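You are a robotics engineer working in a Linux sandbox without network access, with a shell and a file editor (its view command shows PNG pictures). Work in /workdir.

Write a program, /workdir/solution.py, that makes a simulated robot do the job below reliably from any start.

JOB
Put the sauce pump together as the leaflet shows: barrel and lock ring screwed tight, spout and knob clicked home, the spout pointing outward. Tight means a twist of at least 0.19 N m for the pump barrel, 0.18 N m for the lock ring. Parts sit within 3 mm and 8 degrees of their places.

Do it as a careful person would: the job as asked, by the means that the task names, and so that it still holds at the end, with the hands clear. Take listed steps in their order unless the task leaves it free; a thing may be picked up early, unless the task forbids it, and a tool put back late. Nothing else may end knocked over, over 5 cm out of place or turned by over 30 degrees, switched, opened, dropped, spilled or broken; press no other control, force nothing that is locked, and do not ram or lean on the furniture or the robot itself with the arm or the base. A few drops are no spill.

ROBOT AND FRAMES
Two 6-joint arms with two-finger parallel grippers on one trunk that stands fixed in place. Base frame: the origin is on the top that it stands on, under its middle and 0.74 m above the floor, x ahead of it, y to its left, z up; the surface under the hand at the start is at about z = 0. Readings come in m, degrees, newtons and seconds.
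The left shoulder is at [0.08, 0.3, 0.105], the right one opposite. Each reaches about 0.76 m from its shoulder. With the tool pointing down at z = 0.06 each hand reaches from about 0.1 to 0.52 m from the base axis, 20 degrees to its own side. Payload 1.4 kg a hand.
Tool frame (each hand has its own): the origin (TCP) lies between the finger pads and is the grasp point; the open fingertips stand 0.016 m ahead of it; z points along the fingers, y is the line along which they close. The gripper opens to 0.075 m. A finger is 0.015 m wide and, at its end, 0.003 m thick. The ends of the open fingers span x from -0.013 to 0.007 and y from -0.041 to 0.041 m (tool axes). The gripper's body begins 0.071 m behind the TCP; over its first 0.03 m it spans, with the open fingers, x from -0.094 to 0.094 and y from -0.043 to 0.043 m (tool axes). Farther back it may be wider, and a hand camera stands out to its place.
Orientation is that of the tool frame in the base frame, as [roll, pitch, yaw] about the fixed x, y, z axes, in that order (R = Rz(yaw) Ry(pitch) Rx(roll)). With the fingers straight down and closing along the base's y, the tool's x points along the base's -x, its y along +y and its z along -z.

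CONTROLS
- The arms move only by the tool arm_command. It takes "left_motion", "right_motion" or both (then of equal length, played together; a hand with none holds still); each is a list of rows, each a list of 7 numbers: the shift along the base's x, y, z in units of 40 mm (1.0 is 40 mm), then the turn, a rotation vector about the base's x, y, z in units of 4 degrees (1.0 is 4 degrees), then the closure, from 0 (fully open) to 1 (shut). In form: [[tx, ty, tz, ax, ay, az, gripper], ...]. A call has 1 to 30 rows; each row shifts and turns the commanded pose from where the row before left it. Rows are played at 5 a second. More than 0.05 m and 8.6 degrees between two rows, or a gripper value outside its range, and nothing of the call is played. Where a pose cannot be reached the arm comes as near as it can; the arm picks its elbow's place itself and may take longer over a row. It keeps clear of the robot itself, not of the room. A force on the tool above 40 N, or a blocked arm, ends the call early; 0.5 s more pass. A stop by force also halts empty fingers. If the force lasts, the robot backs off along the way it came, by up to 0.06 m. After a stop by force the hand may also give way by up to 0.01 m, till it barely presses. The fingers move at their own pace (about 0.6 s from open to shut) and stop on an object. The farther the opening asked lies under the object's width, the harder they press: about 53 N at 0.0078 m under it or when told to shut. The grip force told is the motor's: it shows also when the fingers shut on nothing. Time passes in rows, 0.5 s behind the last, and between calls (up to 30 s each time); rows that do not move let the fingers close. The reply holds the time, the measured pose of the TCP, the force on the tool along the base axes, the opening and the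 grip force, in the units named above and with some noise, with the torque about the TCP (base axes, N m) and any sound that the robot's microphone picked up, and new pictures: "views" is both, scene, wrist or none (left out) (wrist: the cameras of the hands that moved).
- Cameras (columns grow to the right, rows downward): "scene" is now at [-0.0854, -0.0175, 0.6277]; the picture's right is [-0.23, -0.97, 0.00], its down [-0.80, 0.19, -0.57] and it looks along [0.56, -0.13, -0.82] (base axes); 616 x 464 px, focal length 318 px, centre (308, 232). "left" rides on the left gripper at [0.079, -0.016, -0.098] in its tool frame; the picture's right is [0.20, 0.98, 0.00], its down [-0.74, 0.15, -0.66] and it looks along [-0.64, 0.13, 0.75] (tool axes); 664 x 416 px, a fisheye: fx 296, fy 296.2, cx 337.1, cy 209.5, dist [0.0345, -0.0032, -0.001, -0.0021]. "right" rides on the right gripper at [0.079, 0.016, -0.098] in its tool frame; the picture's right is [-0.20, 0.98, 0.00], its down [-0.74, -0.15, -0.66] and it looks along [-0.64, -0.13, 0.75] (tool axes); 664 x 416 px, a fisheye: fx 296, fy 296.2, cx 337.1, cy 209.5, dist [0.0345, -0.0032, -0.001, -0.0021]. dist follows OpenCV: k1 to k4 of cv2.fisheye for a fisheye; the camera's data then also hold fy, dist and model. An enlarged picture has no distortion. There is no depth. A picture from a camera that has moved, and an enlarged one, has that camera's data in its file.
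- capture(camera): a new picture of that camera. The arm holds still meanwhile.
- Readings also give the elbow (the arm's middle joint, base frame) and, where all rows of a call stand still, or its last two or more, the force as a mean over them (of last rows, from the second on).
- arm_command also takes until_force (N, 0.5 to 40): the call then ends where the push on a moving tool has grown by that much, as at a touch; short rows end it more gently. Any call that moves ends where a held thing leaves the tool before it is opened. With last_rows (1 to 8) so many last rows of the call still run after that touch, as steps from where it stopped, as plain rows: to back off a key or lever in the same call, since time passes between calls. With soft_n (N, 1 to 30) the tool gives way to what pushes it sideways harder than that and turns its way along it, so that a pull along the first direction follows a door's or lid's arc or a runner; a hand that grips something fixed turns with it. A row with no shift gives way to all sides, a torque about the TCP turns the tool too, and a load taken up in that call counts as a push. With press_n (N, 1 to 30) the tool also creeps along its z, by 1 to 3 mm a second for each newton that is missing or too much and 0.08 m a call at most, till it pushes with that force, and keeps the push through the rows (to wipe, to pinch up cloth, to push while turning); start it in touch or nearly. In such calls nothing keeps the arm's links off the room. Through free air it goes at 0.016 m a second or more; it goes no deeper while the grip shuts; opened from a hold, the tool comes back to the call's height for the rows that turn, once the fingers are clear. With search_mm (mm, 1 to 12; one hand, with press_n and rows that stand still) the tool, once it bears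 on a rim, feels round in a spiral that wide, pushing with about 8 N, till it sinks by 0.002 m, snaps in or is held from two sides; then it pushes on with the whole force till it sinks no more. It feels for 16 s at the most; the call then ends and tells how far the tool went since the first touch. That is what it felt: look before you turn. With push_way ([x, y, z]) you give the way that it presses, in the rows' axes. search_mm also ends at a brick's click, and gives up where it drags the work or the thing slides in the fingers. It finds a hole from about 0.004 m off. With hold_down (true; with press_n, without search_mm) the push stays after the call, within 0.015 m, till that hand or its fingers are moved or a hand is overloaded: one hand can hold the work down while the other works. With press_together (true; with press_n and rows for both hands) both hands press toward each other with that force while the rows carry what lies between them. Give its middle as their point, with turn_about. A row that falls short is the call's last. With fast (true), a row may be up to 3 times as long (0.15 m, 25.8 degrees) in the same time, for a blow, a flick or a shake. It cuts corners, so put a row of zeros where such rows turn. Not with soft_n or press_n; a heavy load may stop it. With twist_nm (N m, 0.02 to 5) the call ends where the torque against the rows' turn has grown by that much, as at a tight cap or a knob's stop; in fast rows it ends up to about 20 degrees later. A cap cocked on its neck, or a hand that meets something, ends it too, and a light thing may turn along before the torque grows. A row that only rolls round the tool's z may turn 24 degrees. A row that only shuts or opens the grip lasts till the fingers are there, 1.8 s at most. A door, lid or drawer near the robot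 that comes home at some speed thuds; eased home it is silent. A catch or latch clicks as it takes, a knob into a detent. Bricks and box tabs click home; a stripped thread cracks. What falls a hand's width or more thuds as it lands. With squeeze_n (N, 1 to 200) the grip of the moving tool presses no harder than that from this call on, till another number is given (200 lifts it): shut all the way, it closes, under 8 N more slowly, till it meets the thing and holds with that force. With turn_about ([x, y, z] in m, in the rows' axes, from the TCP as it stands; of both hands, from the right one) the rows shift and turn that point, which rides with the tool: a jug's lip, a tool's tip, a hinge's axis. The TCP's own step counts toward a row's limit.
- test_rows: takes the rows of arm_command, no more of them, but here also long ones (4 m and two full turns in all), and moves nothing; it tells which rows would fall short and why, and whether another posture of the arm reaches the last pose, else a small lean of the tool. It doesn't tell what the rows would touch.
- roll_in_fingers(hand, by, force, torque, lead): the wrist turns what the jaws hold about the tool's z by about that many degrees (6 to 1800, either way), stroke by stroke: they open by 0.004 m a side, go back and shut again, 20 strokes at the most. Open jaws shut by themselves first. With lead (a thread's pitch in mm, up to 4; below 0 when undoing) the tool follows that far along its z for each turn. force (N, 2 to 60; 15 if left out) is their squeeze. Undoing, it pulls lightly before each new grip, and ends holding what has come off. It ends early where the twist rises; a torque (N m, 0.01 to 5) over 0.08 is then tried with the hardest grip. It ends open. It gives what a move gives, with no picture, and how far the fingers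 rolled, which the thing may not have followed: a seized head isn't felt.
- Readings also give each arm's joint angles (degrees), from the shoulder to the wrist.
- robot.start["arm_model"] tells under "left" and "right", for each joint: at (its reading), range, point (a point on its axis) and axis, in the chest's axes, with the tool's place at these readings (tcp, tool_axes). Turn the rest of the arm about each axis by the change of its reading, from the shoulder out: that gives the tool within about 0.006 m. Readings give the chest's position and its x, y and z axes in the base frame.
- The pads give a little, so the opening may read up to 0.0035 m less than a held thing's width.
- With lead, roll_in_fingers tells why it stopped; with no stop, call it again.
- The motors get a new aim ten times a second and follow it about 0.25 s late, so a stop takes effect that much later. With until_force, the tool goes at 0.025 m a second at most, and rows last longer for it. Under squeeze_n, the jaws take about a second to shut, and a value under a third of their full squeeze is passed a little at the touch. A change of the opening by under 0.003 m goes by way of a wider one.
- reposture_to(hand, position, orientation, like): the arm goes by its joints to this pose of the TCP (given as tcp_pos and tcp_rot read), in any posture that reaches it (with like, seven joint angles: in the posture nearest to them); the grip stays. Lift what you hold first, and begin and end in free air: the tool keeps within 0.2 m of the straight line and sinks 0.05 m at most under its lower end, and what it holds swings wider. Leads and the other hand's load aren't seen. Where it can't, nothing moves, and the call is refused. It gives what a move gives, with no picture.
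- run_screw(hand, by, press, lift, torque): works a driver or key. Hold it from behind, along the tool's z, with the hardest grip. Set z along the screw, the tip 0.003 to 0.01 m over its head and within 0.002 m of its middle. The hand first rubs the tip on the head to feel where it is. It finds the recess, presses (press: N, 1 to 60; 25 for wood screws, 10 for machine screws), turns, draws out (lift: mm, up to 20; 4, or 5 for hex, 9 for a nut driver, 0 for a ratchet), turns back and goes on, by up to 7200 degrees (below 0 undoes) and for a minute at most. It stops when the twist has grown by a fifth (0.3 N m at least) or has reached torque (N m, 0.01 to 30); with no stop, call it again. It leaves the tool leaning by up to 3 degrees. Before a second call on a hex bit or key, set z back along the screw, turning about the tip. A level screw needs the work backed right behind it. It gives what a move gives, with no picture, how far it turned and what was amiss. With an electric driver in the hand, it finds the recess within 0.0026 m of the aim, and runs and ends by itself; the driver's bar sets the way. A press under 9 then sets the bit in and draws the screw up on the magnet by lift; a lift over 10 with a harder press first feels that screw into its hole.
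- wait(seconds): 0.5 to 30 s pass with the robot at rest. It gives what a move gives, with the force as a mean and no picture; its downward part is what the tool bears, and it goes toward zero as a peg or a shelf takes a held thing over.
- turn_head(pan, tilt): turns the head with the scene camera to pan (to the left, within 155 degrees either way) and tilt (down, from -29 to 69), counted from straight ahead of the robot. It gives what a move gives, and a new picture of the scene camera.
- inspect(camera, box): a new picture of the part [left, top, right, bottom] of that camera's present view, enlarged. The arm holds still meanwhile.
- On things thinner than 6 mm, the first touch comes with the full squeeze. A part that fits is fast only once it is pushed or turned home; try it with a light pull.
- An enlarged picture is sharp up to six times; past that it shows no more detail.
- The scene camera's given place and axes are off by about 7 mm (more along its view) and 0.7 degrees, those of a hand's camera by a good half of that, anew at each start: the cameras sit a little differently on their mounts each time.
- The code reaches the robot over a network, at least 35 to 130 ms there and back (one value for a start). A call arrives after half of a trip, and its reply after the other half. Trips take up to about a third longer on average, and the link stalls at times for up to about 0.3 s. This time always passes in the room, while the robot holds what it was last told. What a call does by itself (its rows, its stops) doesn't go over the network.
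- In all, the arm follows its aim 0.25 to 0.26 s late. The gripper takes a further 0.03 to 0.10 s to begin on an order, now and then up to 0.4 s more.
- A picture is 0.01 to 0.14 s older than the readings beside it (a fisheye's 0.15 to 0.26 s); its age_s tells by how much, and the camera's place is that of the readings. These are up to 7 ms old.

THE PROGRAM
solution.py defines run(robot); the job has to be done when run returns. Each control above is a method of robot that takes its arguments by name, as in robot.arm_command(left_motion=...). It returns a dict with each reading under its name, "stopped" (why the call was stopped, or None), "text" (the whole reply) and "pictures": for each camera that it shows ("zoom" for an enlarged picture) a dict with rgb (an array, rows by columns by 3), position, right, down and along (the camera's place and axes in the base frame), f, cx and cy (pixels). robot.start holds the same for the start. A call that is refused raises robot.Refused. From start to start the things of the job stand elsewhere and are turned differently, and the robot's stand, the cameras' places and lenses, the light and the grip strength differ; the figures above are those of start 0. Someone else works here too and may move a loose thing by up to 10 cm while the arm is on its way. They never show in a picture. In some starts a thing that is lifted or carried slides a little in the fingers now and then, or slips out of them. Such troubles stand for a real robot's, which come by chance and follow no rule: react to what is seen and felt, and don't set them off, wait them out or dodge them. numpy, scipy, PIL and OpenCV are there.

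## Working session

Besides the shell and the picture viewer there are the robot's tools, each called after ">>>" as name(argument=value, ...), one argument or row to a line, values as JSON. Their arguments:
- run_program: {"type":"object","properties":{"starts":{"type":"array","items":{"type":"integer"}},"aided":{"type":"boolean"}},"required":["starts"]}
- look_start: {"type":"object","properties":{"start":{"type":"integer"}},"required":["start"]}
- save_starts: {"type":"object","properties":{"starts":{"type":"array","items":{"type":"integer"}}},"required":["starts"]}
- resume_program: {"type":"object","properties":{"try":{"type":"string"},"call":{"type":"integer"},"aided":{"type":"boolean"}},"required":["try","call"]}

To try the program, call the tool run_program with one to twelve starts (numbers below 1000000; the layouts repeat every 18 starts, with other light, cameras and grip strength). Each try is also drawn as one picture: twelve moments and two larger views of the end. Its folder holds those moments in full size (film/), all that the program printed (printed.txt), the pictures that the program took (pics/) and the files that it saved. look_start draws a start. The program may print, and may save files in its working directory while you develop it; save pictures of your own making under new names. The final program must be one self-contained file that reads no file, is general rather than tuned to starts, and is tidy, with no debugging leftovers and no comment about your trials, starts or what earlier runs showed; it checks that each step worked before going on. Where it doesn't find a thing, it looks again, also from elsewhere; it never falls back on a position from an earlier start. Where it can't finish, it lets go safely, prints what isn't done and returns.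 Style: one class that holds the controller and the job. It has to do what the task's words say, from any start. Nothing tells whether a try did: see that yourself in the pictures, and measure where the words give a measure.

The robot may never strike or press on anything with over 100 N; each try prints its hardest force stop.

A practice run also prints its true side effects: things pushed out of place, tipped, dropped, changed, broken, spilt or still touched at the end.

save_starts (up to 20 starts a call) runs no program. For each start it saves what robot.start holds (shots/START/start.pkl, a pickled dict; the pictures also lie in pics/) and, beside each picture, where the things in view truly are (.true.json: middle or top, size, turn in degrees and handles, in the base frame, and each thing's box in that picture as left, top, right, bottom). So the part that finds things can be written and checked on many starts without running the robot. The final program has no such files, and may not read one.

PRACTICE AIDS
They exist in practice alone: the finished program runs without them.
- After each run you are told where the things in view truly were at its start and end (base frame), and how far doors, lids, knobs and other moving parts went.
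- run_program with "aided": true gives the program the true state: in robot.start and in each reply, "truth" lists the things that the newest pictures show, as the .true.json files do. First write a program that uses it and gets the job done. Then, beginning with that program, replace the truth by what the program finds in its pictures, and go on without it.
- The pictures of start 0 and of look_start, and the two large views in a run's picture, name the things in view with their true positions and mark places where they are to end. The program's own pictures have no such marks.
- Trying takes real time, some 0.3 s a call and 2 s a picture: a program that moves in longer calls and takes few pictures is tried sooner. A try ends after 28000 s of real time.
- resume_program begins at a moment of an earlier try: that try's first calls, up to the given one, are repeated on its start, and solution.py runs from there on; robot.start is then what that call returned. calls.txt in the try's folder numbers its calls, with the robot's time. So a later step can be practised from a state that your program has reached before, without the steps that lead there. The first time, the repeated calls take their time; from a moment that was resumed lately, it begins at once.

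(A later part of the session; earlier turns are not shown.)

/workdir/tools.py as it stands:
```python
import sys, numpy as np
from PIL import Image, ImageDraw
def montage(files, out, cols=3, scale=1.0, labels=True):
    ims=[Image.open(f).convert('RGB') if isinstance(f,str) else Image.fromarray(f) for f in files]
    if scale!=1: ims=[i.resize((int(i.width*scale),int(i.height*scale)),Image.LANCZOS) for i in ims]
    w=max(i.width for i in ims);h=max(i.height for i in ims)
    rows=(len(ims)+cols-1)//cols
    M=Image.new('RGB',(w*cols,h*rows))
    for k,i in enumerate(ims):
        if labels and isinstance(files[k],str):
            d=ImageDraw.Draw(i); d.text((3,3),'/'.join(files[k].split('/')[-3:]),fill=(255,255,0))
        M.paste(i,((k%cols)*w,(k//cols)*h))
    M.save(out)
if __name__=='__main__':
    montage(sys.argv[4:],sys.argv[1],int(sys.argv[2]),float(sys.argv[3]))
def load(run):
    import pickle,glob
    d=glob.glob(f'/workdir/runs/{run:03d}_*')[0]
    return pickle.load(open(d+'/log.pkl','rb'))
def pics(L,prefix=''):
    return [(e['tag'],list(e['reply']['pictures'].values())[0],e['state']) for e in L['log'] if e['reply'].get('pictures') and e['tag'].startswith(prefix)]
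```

```bash
cd /workdir && echo START5; sed -n '/checkpoint barrel/,/checkpoint spring/p' runs/036_start5/log.txt | grep -v "twist_nm" | cut -c1-210 | sed 's/ w \[.*//' | head -48; echo START3; awk -F'[][]' '$2>=490 && $2<=522 || $2>=580 && $2<=615' runs/036_start3/log.txt | grep -v "  find" | cut -c1-330
```

```text
START5
[265] ## checkpoint barrel clock 508.9 cpu 99
[265] PICK barrel left tilt 10 merit 3.0 at [281.08 172.61]
[270]   fit barrel 0.60 at [281.33 171.86   0.  ] d [ 0.25 -0.75  0.  ]
[277]   fit barrel 0.72 at [281.97 174.45  36.66] d [-0.85  0.62  0.67]
[277] BRING merit 3.0 to [219.11   1.03  24.  ] q [-63.49  12.79  90.92  62.45  -0.77  -5.03]
[280]   fit barrel 0.77 at [217.45   1.06  61.98] d [-0.1   0.09  0.01]
[280]   pump 0.76 at [219.8    0.86   0.  ] 90.2 d [ 0.69 -0.17  0.  ]
[285]   fit barrel 0.73 at [219.47   1.13  32.38] d [ 0.03 -0.13  0.  ]
[285]   pump 0.80 at [220.26   0.87   0.08] 90.2 d [ 1.15 -0.16  0.08]
[288]   aligned [ 0.46 -0.13  0.36] lean 0.1
[289]    ! {'until_force': 7} ["left joints allow a turn about the tool's z of: [130.0, -120.0]", "stopped in row 5 (left hand): the force on the tool changed by as much as was asked; the commanded pose now lie
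[290]    ! {'press_n': 5, 'search_mm': 3, 'push_way': [0.0, 0.0, -1.0]} ["left joints allow a turn about the tool's z of: [130.0, -110.0]", 'the left tool went since the first touch: [-0.0015, -0.0012, -0.0058]
[291]    ! {'until_force': 7} ["left joints allow a turn about the tool's z of: [130.0, -110.0]", "stopped in row 4 (left hand): the force on the tool changed by as much as was asked; the commanded pose now lie
[291] LOWER barrel True [-1.59 -0.49  0.52]  p [218.08   1.   112.98] F [1.11, -1.9, 9.25] M [-0.08, -0.05, 0.0] w 35.5
[297]   pump 0.70 at [219.49  -0.44   0.22] 90.6 d [ 0.41 -1.47  0.22]
[304] STROKE left -180 of -180 tilt 0 p [220.72  -0.11 108.93] F [-0.32, -1.51, 7.99] M [0.17, 0.19, 0.02] w 36.2
[308]   pump 0.65 at [217.59  -1.16   0.21] 90.5 d [-1.87 -0.71  0.21]
[314] STROKE left -180 of -180 tilt 1 p [220.98  -0.52 110.05] F [0.23, -1.82, 9.2] M [0.48, 0.33, 0.09] w 35.7
[318]   pump 0.67 at [217.74  -0.82   0.33] 90.4 d [0.18 0.34 0.33]
[324] STROKE left -179 of -180 tilt 1 p [222.06  -0.41 108.16] F [-0.51, 0.28, 7.67] M [-0.13, 0.02, 0.06] w 36.7
[328]   pump 0.73 at [219.99   0.23   0.3 ] 90.6 d [2.28 1.04 0.3 ]
[335] STROKE left -180 of -180 tilt 0 p [219.67   0.33 106.32] F [-1.27, -1.36, 8.38] M [-0.16, 0.1, 0.05] w 36.2
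[339]   pump 0.58 at [218.04  -0.62   0.15] 90.7 d [-1.93 -0.84  0.15]
[345] STROKE left -180 of -180 tilt 1 p [221.11  -0.08 105.59] F [-0.42, -0.88, 9.3] M [0.04, 0.14, 0.07] w 36.7
[349]   pump 0.57 at [216.59  -0.41   0.15] 90.1 d [-1.43  0.2   0.15]
[356] STROKE left -179 of -180 tilt 1 p [222.48   0.82 104.25] F [-0.11, -0.95, 8.34] M [-0.07, 0.03, 0.01] w 36.6
[360]   pump 0.56 at [216.61  -0.52   0.2 ] 90.1 d [ 0.03 -0.13  0.2 ]
[362]    ! {'until_force': 15} ["left joints allow a turn about the tool's z of: [200.0, -40.0]", 'stopped in row 1 (left hand): the held thing left the tool; the commanded pose is now the measured one']
[368] STROKE left -180 of -180 tilt 1 p [222.18   0.01 105.35] F [1.18, -2.0, 8.52] M [0.27, 0.33, 0.03] w 35.5
[372]   pump 0.59 at [216.27  -0.72   0.05] 89.8 d [-0.34 -0.21  0.05]
[380] STROKE left -179 of -180 tilt 1 p [222.13  -0.09 104.77] F [0.12, -0.17, 6.77] M [-0.21, -0.05, 0.03] w 36.7
[384]   pump 0.58 at [216.    -0.11   0.06] 89.6 d [-0.26  0.6   0.06]
[392] STROKE left -180 of -180 tilt 1 p [220.62   0.05 104.32] F [1.7, -1.65, 6.97] M [0.1, 0.27, -0.03] w 35.4
[396]   pump 0.57 at [216.27  -0.66   0.03] 89.4 d [ 0.27 -0.56  0.03]
[403] STROKE left -180 of -180 tilt 1 p [220.81   0.26 103.09] F [1.03, -2.43, 8.48] M [0.41, 0.2, 0.05] w 36.5
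[407]   pump 0.61 at [220.3    1.59   0.13] 89.8 d [4.04 2.24 0.13]
[416] STROKE left -180 of -180 tilt 1 p [219.45   1.39 103.88] F [-0.6, -3.85, 8.22] M [0.43, 0.24, 0.01] w 35.8
[420]   pump 0.57 at [219.31   1.28   0.14] 90.4 d [-0.97 -0.31  0.14]
[427] STROKE left -180 of -180 tilt 0 p [219.95   1.34 104.54] F [0.59, -3.14, 8.7] M [0.53, 0.38, 0.09] w 36.0
[431]   pump 0.64 at [217.35   0.53   0.25] 90.2 d [-1.94 -0.75  0.25]
[438] STROKE left -55 of -180 tilt 0 p [216.     2.65 106.33] F [0.5, -0.3, 1.5] M [-0.15, 0.02, -0.07] w 35.6
[440] TROUBLE the barrel does not come tight ['install', 'screw']
[456]   find lid 0.87 [442.51 161.9 ] -88
[456]   find stand 0.43 [ 400.49 -131.89] 2
[456]   fit spout 0.62 at [ 421.18 -131.05    4.08] d [0.39 0.17 0.08]
[456]   find plunger 0.76 [303.66 310.06] -0
[456]   find gasket 0.95 [137.91  44.5 ] -0
[456]   find knob 0.76 [ 268.19 -270.67] 0
START3
[490]   fit ring 0.52 at [163.75 -68.5  174.48] d [ 0.06 -0.1   0.01] w [-0.03  0.06  0.  ]
[490]   pump 0.84 at [162.48 -66.2    0.09] 106.4 d [0.36 1.08 0.09] w [-0.03 -0.01 -0.09]
[495]   fit ring 0.55 at [163.01 -65.74 153.43] d [0.02 0.01 0.  ] w [-0.06 -0.01  0.  ]
[495]   pump 0.83 at [163.2  -66.06   0.12] 106.5 d [1.09 1.16 0.12] w [-0.01  0.    0.04]
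[498]   aligned [ 0.71 -0.25  0.43] lean 0.1
[499]    ! {'until_force': 6} ["left joints allow a turn about the tool's z of: [120.0, -120.0]", "stopped in row 4 (left hand): the force on the tool changed by as much as was asked; the commanded pose now lies on the row's line, as far along as th"]
[500]    ! {'press_n': 5, 'search_mm': 3, 'push_way': [0.0, 0.0, -1.0]} ["left joints allow a turn about the tool's z of: [120.0, -120.0]", 'the left tool went since the first touch: [-0.0002, 0.0013, 0.0]']
[501]    ! {'until_force': 6} ["left joints allow a turn about the tool's z of: [120.0, -120.0]", "stopped in row 4 (left hand): the force on the tool changed by as much as was asked; the commanded pose now lies on the row's line, as far along as th"]
[502]    ! {'press_n': 5, 'search_mm': 3, 'push_way': [0.0, 0.0, -1.0]} ["left joints allow a turn about the tool's z of: [120.0, -120.0]", 'the left tool went since the first touch: [0.0007, 0.0001, -0.0001]']
[503]    ! {'until_force': 6} ["left joints allow a turn about the tool's z of: [120.0, -120.0]", "stopped in row 4 (left hand): the force on the tool changed by as much as was asked; the commanded pose now lies on the row's line, as far along as th"]
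[503] LOWER ring False [ 2.19 -6.02 38.49]  p [163.66 -65.29 172.06] F [0.6, 2.0, 0.9] M [0.0, 0.01, 0.02] w 48.1
[506]   fit ring 0.55 at [165.39 -72.07 152.58] d [ 0.01 -0.1  -0.02] w [ 0.27  0.18 -0.02]
[506]   pump 0.83 at [162.24 -65.74  -0.04] 106.3 d [ 0.11  1.52 -0.04] w [-0.03 -0.01 -0.18]
[511]   fit ring 0.57 at [161.78 -63.97 151.99] d [ 0.01  0.04 -0.03] w [0.02 0.03 0.  ]
[511]   pump 0.83 at [161.41 -66.49   0.28] 106.3 d [-0.64  0.72  0.28] w [-0.    0.02 -0.22]
[516]   fit ring 0.55 at [161.74 -66.73 154.63] d [-0.04  0.11  0.06] w [ 0.07  0.03 -0.  ]
[516]   pump 0.83 at [161.86 -66.45   0.19] 106.3 d [-0.25  0.77  0.19] w [-0.01  0.   -0.18]
[519]   aligned [-0.44 -0.72  0.74] lean 0.1
[520]    ! {'until_force': 6} ["left joints allow a turn about the tool's z of: [120.0, -120.0]", "stopped in row 28 (left hand): the force on the tool changed by as much as was asked; the commanded pose now lies on the row's line, as far along as t"]
[520] LOWER ring True [-0.1   2.07  0.5 ]  p [160.16 -59.54 134.71] F [2.0, -1.8, 2.1] M [-0.01, 0.15, -0.04] w 48.1
[582]   pump 0.60 at [160.02 -67.13  -0.14] 106.0 d [-0.19 -0.26 -0.14] w [ 0.01 -0.   -0.26]
[589] STROKE right -179 of -180 tilt 5 p [160.26 -66.5  127.1 ] F [0.56, -0.3, 8.14] M [-0.29, -0.06, 0.06] w 48.5
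[593]   pump 0.34 at [157.   -63.79   0.12] 107.3 d [-3.05  3.31  0.12] w [ 0.02 -0.02  1.22]
[593] TROUBLE the pump is not where it was ['install', 'screw', 'regrip', 'fit_pump', 'fit_pump']
[610]   pump 0.67 at [158.09 -64.04  -0.  ] 117.5 d [-1.93  3.1  -0.  ] w [ 0.   -0.   11.46]
[610]   fit plunger 0.73 at [158.1  -64.01  66.  ] d [ 0.01  0.03 -0.  ] w [-0.23  0.47 -0.  ]
[610]   fit lid 0.86 at [158.17 -64.06  93.94] d [ 0.07 -0.03 -0.06] w [-0.03  0.13  0.2 ]
[610]   fit spout 0.80 at [131.35 -12.43  32.03] d [0.05 0.16 0.03] w [-0.12  0.22  1.67]
[615]   pump 0.66 at [157.65 -63.54   0.07] 117.8 d [-0.46  0.48  0.07] w [ 0.01 -0.01  0.24]
```

```bash
cd /workdir && echo START4; awk -F'[][]' '$2>=598 && $2<=616 || $2>=690' runs/036_start4/log.txt | cut -c1-260; echo START5; awk -F'[][]' '$2>=96 && $2<=150' runs/036_start5/log.txt | cut -c1-160
```

```text
START4
[601]    ! {'press_n': 7, 'push_way': [0.0, 0.0, -1.0], 'twist_nm': 0.15} ["right joints allow a turn about the tool's z of: [170.0, -70.0]", 'stopped in row 7 (right hand): the torque grew by the amount asked; the commanded pose is now the measured one']
[601] STROKE right -42 of -180 tilt 4 p [251.72 -22.04 129.13] F [1.2, 1.0, 2.2] M [0.01, 0.05, -0.09] w 47.5
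[605]   pump 0.36 at [252.23 -23.16  -0.12] 67.4 d [ 0.6  -8.42 -0.12] w [ 0.02  0.02 -1.78]
[611]    ! {'press_n': 20, 'push_way': [0.0, 0.0, -1.0], 'twist_nm': 0.33} ["right joints allow a turn about the tool's z of: [130.0, -110.0]", 'stopped in row 7 (right hand): the torque grew by the amount asked; the commanded pose is now the measured one']
[611] STROKE right -9 of -45 tilt 6 p [250.6  -26.2  126.12] F [1.5, 3.0, 7.0] M [-0.24, 0.16, -0.03] w 47.9
[616]   pump 0.62 at [253.16 -22.42  -0.  ] 56.0 d [ 0.93  0.74 -0.  ] w [  0.    -0.   -11.39]
[616]   fit plunger 0.58 at [253.15 -22.42  65.99] d [-0.01  0.   -0.01] w [-0.13 -0.12 -0.  ]
[616]   fit lid 0.79 at [253.31 -22.73  93.96] d [ 0.15 -0.31 -0.04] w [-0.03  0.21 -0.18]
[616]   fit spout 0.78 at [285.57  25.75  31.97] d [-0.06  0.11 -0.03] w [-0.16 -0.15 -0.25]
[616]   fit ring 0.55 at [253.04 -22.28 107.7 ] d [-0.12  0.14 -0.3 ] w [-0.11 -0.96 -0.  ]
[692]   fit knob 0.68 at [365.92 -43.91  30.16] d [-0.77  1.5  -0.91] w [-0.79 -0.46 -0.01]
[692] BRING merit 2.9 to [252.93 -22.34 155.  ] q [57.23 -4.65 98.17 52.41  0.22 -1.91]
[695]   fit knob 0.62 at [254.69 -22.11 188.09] d [ 0.81  0.99 -0.36] w [ 1.18 -0.91 -0.01]
[695]   pump 0.73 at [251.03 -23.25  -0.09] 55.8 d [-2.1  -0.83 -0.09] w [-0.03 -0.07  0.05]
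[700]   fit knob 0.68 at [251.61 -23.18 167.86] d [ 0.32  0.23 -0.24] w [-0.   -0.17 -0.02]
[700]   pump 0.67 at [251.82 -24.15  -0.24] 55.7 d [-1.29 -1.74 -0.24] w [-0.02 -0.06 -0.04]
[703]   aligned [0.31 0.16 0.65] lean 0.2
[705]    ! {'press_n': 18, 'push_way': [0.0, 0.0, -1.0]} ["right joints allow a turn about the tool's z of: [120.0, -120.0]", 'heard: snap']
[705] LOWER knob True [ 1.71  2.37 -6.96] snap p [247.44 -30.2  169.45] F [-3.18, -3.6, 16.39] M [-0.14, 0.01, -0.04] w 32.4
[710]   pump 0.62 at [252.84 -22.17  -0.  ] 55.7 d [-0.1   0.16 -0.  ] w [-0.    0.   -0.07]
[710]   fit plunger 0.00 at [252.84 -22.17  66.  ] d [0. 0. 0.] w [0. 0. 0.]
[710]   fit lid 0.79 at [253.22 -22.72  94.05] d [ 0.38 -0.55  0.05] w [0.04 0.2  0.09]
[710]   fit spout 0.76 at [285.47  25.85  31.97] d [-0.05  0.11 -0.03] w [-0.15 -0.13 -0.24]
[710]   fit knob 0.74 at [252.85 -21.97 154.28] d [ 0.02  0.21 -0.72] w [-0.03 -0.01  0.  ]
[711]   T: valve foot [267.  -1.  22.] y56.0 t0 z[ 0. 44.] | plunger knob [253. -22. 167.] y-108.0 t0 z[155. 178.]
[711] ## checkpoint end clock 1328.2 cpu 148
START5
[98] ## checkpoint lay_foot clock 196.0 cpu 44
[103]   find small ball 0.63 [336.25 170.4 ] -0
[103] PICK collar right tilt 0 merit 3.0 at [185.67 -39.87]
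[110]   fit collar 0.87 at [185.24 -39.     0.  ] d [-0.44  0.87  0.  ] w [ 0. -0. -0.]
[117]   fit collar 0.78 at [186.58 -38.46  21.89] d [0.13 0.07 0.5 ] w [ 0.25 -0.15 -0.  ]
[117] BRING merit 3.0 to [ 240. -150.    0.] q [ 36.32   8.21 121.1   53.25  -1.75   5.67]
[120]   fit collar 0.81 at [ 237.93 -152.31   24.41] d [-0.03 -0.04 -0.01] w [-0.11  0.19 -0.  ]
[124]    ! {'until_force': 8} ["right joints allow a turn about the tool's z of: [120.0, -130.0]", "stopped in row 7 (right hand): the force on the tool changed
[127]   fit collar 0.86 at [ 238.92 -149.58    0.  ] d [-1.08  0.42  0.  ] w [ 0. -0. -0.]
[127] PICK foot left tilt 0 merit 2.6 at [316.15  32.16]
[134]   fit foot 0.02 at [315.79  32.49   0.  ] d [-0.36  0.32  0.  ] w [-0.    0.   -0.52]
[134] TROUBLE the foot is not where it was ['lay_foot', 'fetch', 'pick', 'pick']
[149]   find lid 0.87 [442.52 161.88] -88
[149]   find stand 0.43 [ 400.5  -131.87] 2
[149]   fit spout 0.61 at [ 421.33 -131.1     4.11] d [0.54 0.12 0.11] w [-0.19  0.35 -0.79]
[149]   find barrel 0.63 [281.08 172.61] 0
[149]   find foot 0.64 [246.18  95.04] -104
[149]   find plunger 0.76 [303.66 310.07] -0
[149]   find gasket 0.95 [137.93  44.51] -0
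[149]   find knob 0.76 [ 268.18 -270.68] 0
[149]   find ring 0.58 [419.37 -25.37] 0
[149]   find collar 0.90 [ 238.96 -150.67] 0
[149]   find second collar 0.83 [ 214.57 -210.63] 0
[149]   find spring 0.40 [498.9  332.53] -61
[149]   find large ball 0.75 [197.78 148.86] -0
[149]   find small ball 0.23 [480.65 324.97] 0
[149] PICK foot right tilt 15 merit 2.9 at [246.18  95.04]
```

```bash
cd /workdir && rm -f tmp/a.png; python3 tools.py tmp/a.png 4 0.72 runs/036_start5/pump_0{285,297,308,318,349,360,407,431}.jpg runs/036_start3/pump_0{582,593}.jpg runs/036_start4/pump_0605.jpg runs/036_start0/pump_0{242,253}.jpg 2>&1 | tail -1; ls runs/036_start0/pump_02[3-6]*
```

```text
FileNotFoundError: [Errno 2] No such file or directory: 'runs/036_start0/pump_0253.jpg'
runs/036_start0/pump_0232.jpg
runs/036_start0/pump_0242.jpg
runs/036_start0/pump_0252.jpg
runs/036_start0/pump_0263.jpg
```

View /workdir/tmp/a.png

```text
The path /workdir/tmp/a.png does not exist. Please provide a valid path.
```

```bash
cd /workdir && rm -f tmp/a.png; python3 tools.py tmp/a.png 4 0.72 runs/036_start5/pump_0{285,297,308,318,349,360,407,431}.jpg runs/036_start3/pump_0{582,593}.jpg runs/036_start4/pump_0605.jpg runs/036_start0/pump_0252.jpg 2>&1 | tail -1
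```

```text
(no output)
```

View /workdir/tmp/a.png

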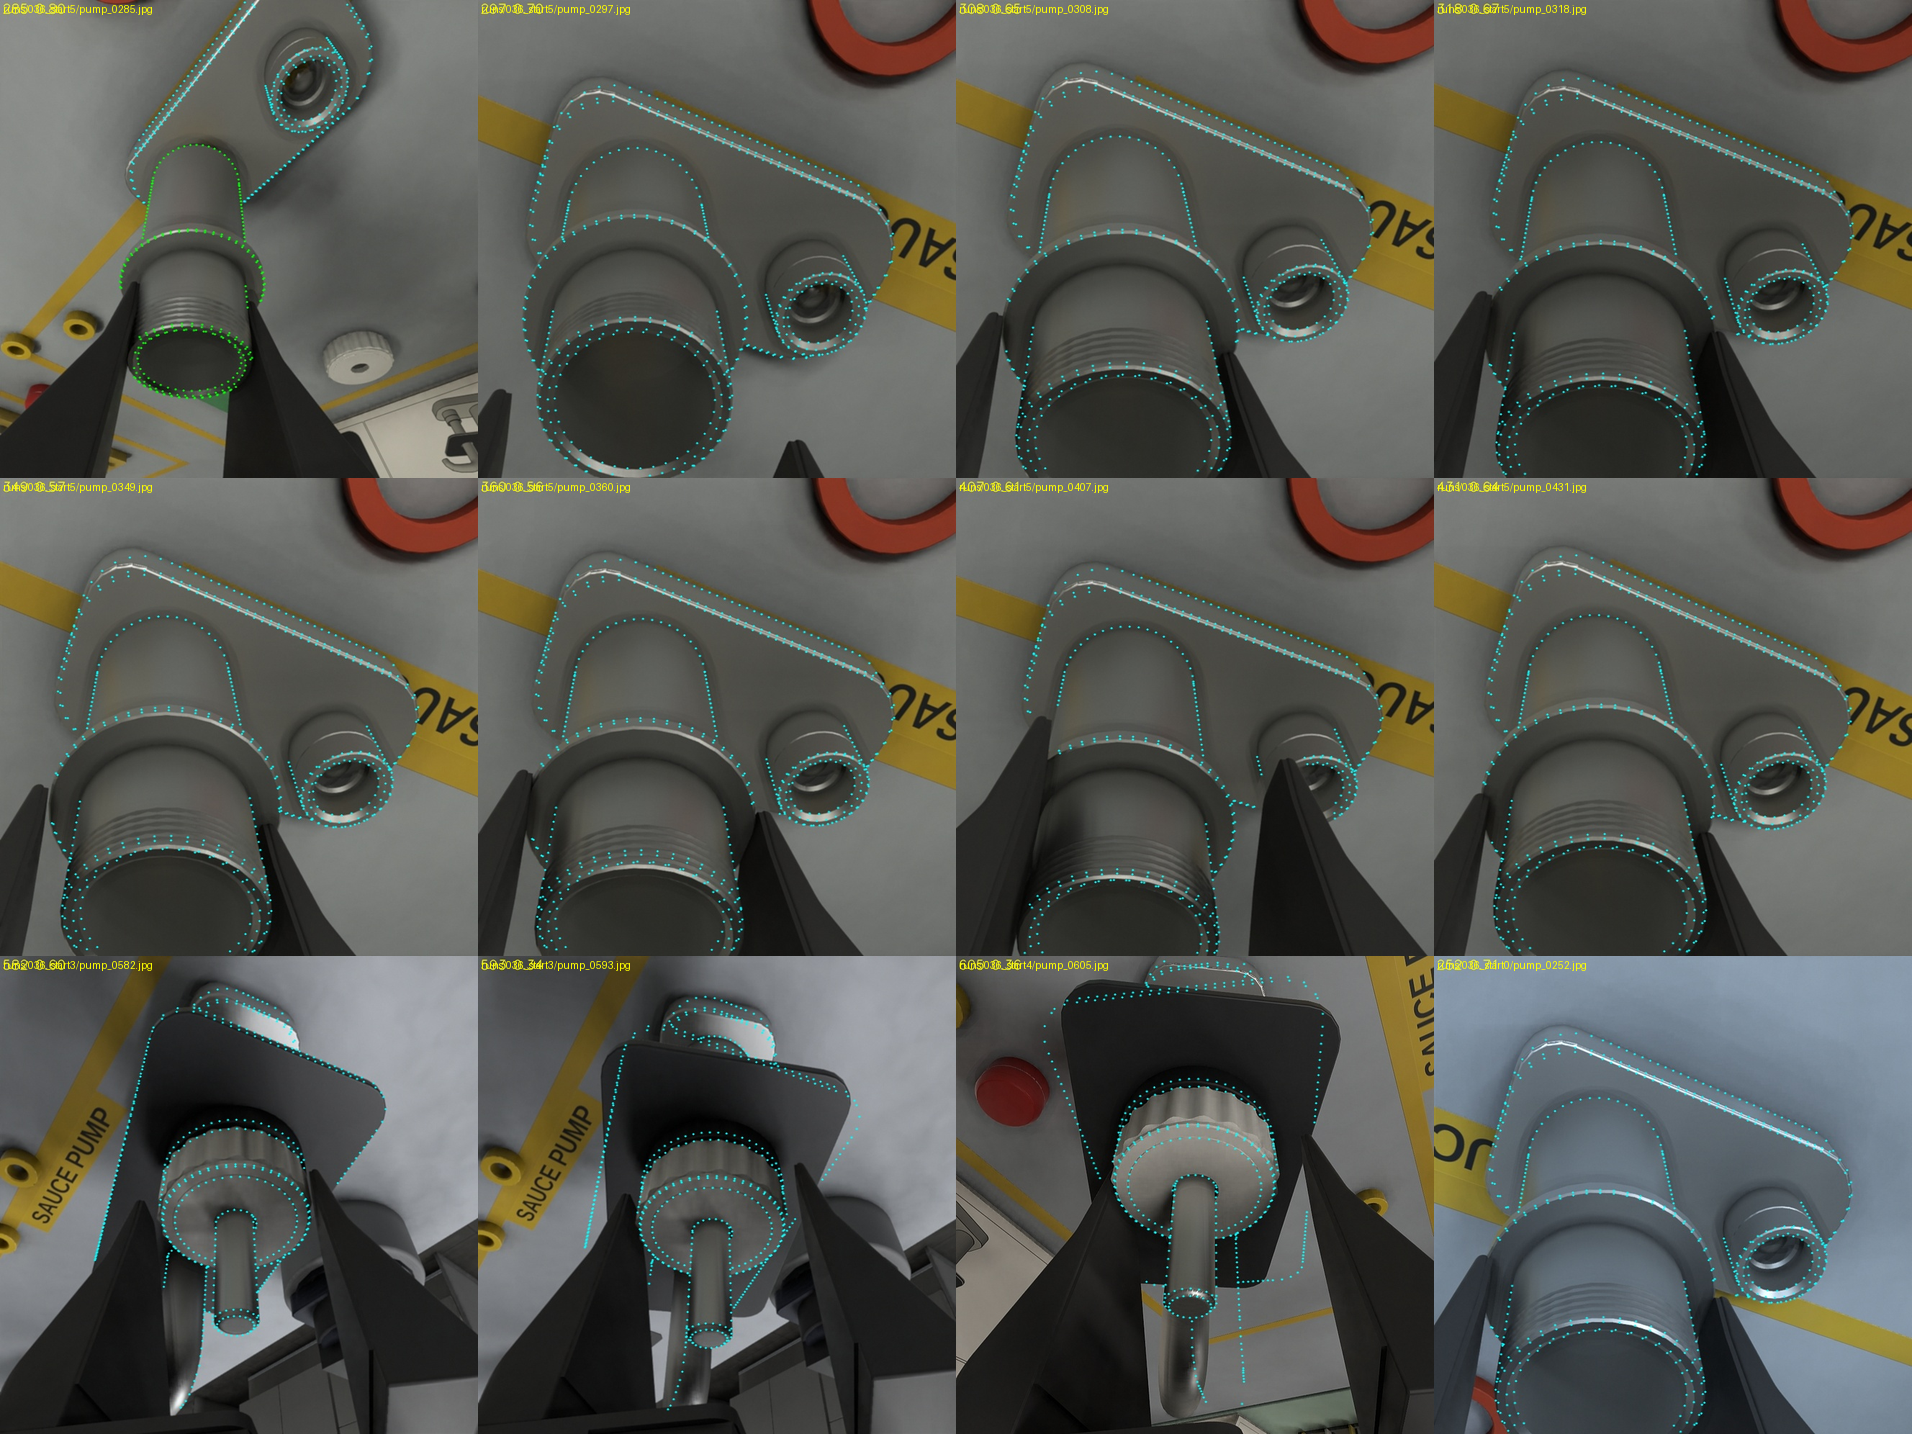

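```bash
cd /workdir && ls && wc -l src/* && cat build.sh && cat solution.py && ls dev
```

```text
__pycache__
build.sh
dev
old
pics
pump.py
runs
shots
solution.py
src
start0
tmp
tools.py
  215 src/10_geometry.py
  195 src/20_calibration.py
  189 src/30_shapes.py
   31 src/35_parts.py
  284 src/40_vision.py
  227 src/50_planning.py
  334 src/60_controller.py
  131 src/70_handling.py
  123 src/80_fitting.py
   92 src/90_job.py
 1821 total
#!/bin/sh
cd /workdir; cat src/*.py > pump.py
import sys; sys.path.insert(0,'/workdir/dev')
from rig import *
def run(robot): guarded(Rig(robot))
__pycache__
base.py
fake.py
full.py
harness.py
pp.py
rig.py
study1.py
study2.py
study3.py
study4.py
t_arm.py
t_b2.py
t_ball.py
t_c.py
t_dims.py
t_dims2.py
t_dims3.py
t_dims4.py
t_false.py
t_false2.py
t_find.py
t_finger.py
t_glint.py
t_low.py
t_map.py
t_scene.py
t_servo.py
t_servo2.py
t_site.py
t_spring.py
t_stand.py
t_views.py
t_wall.py
worlds.py
```

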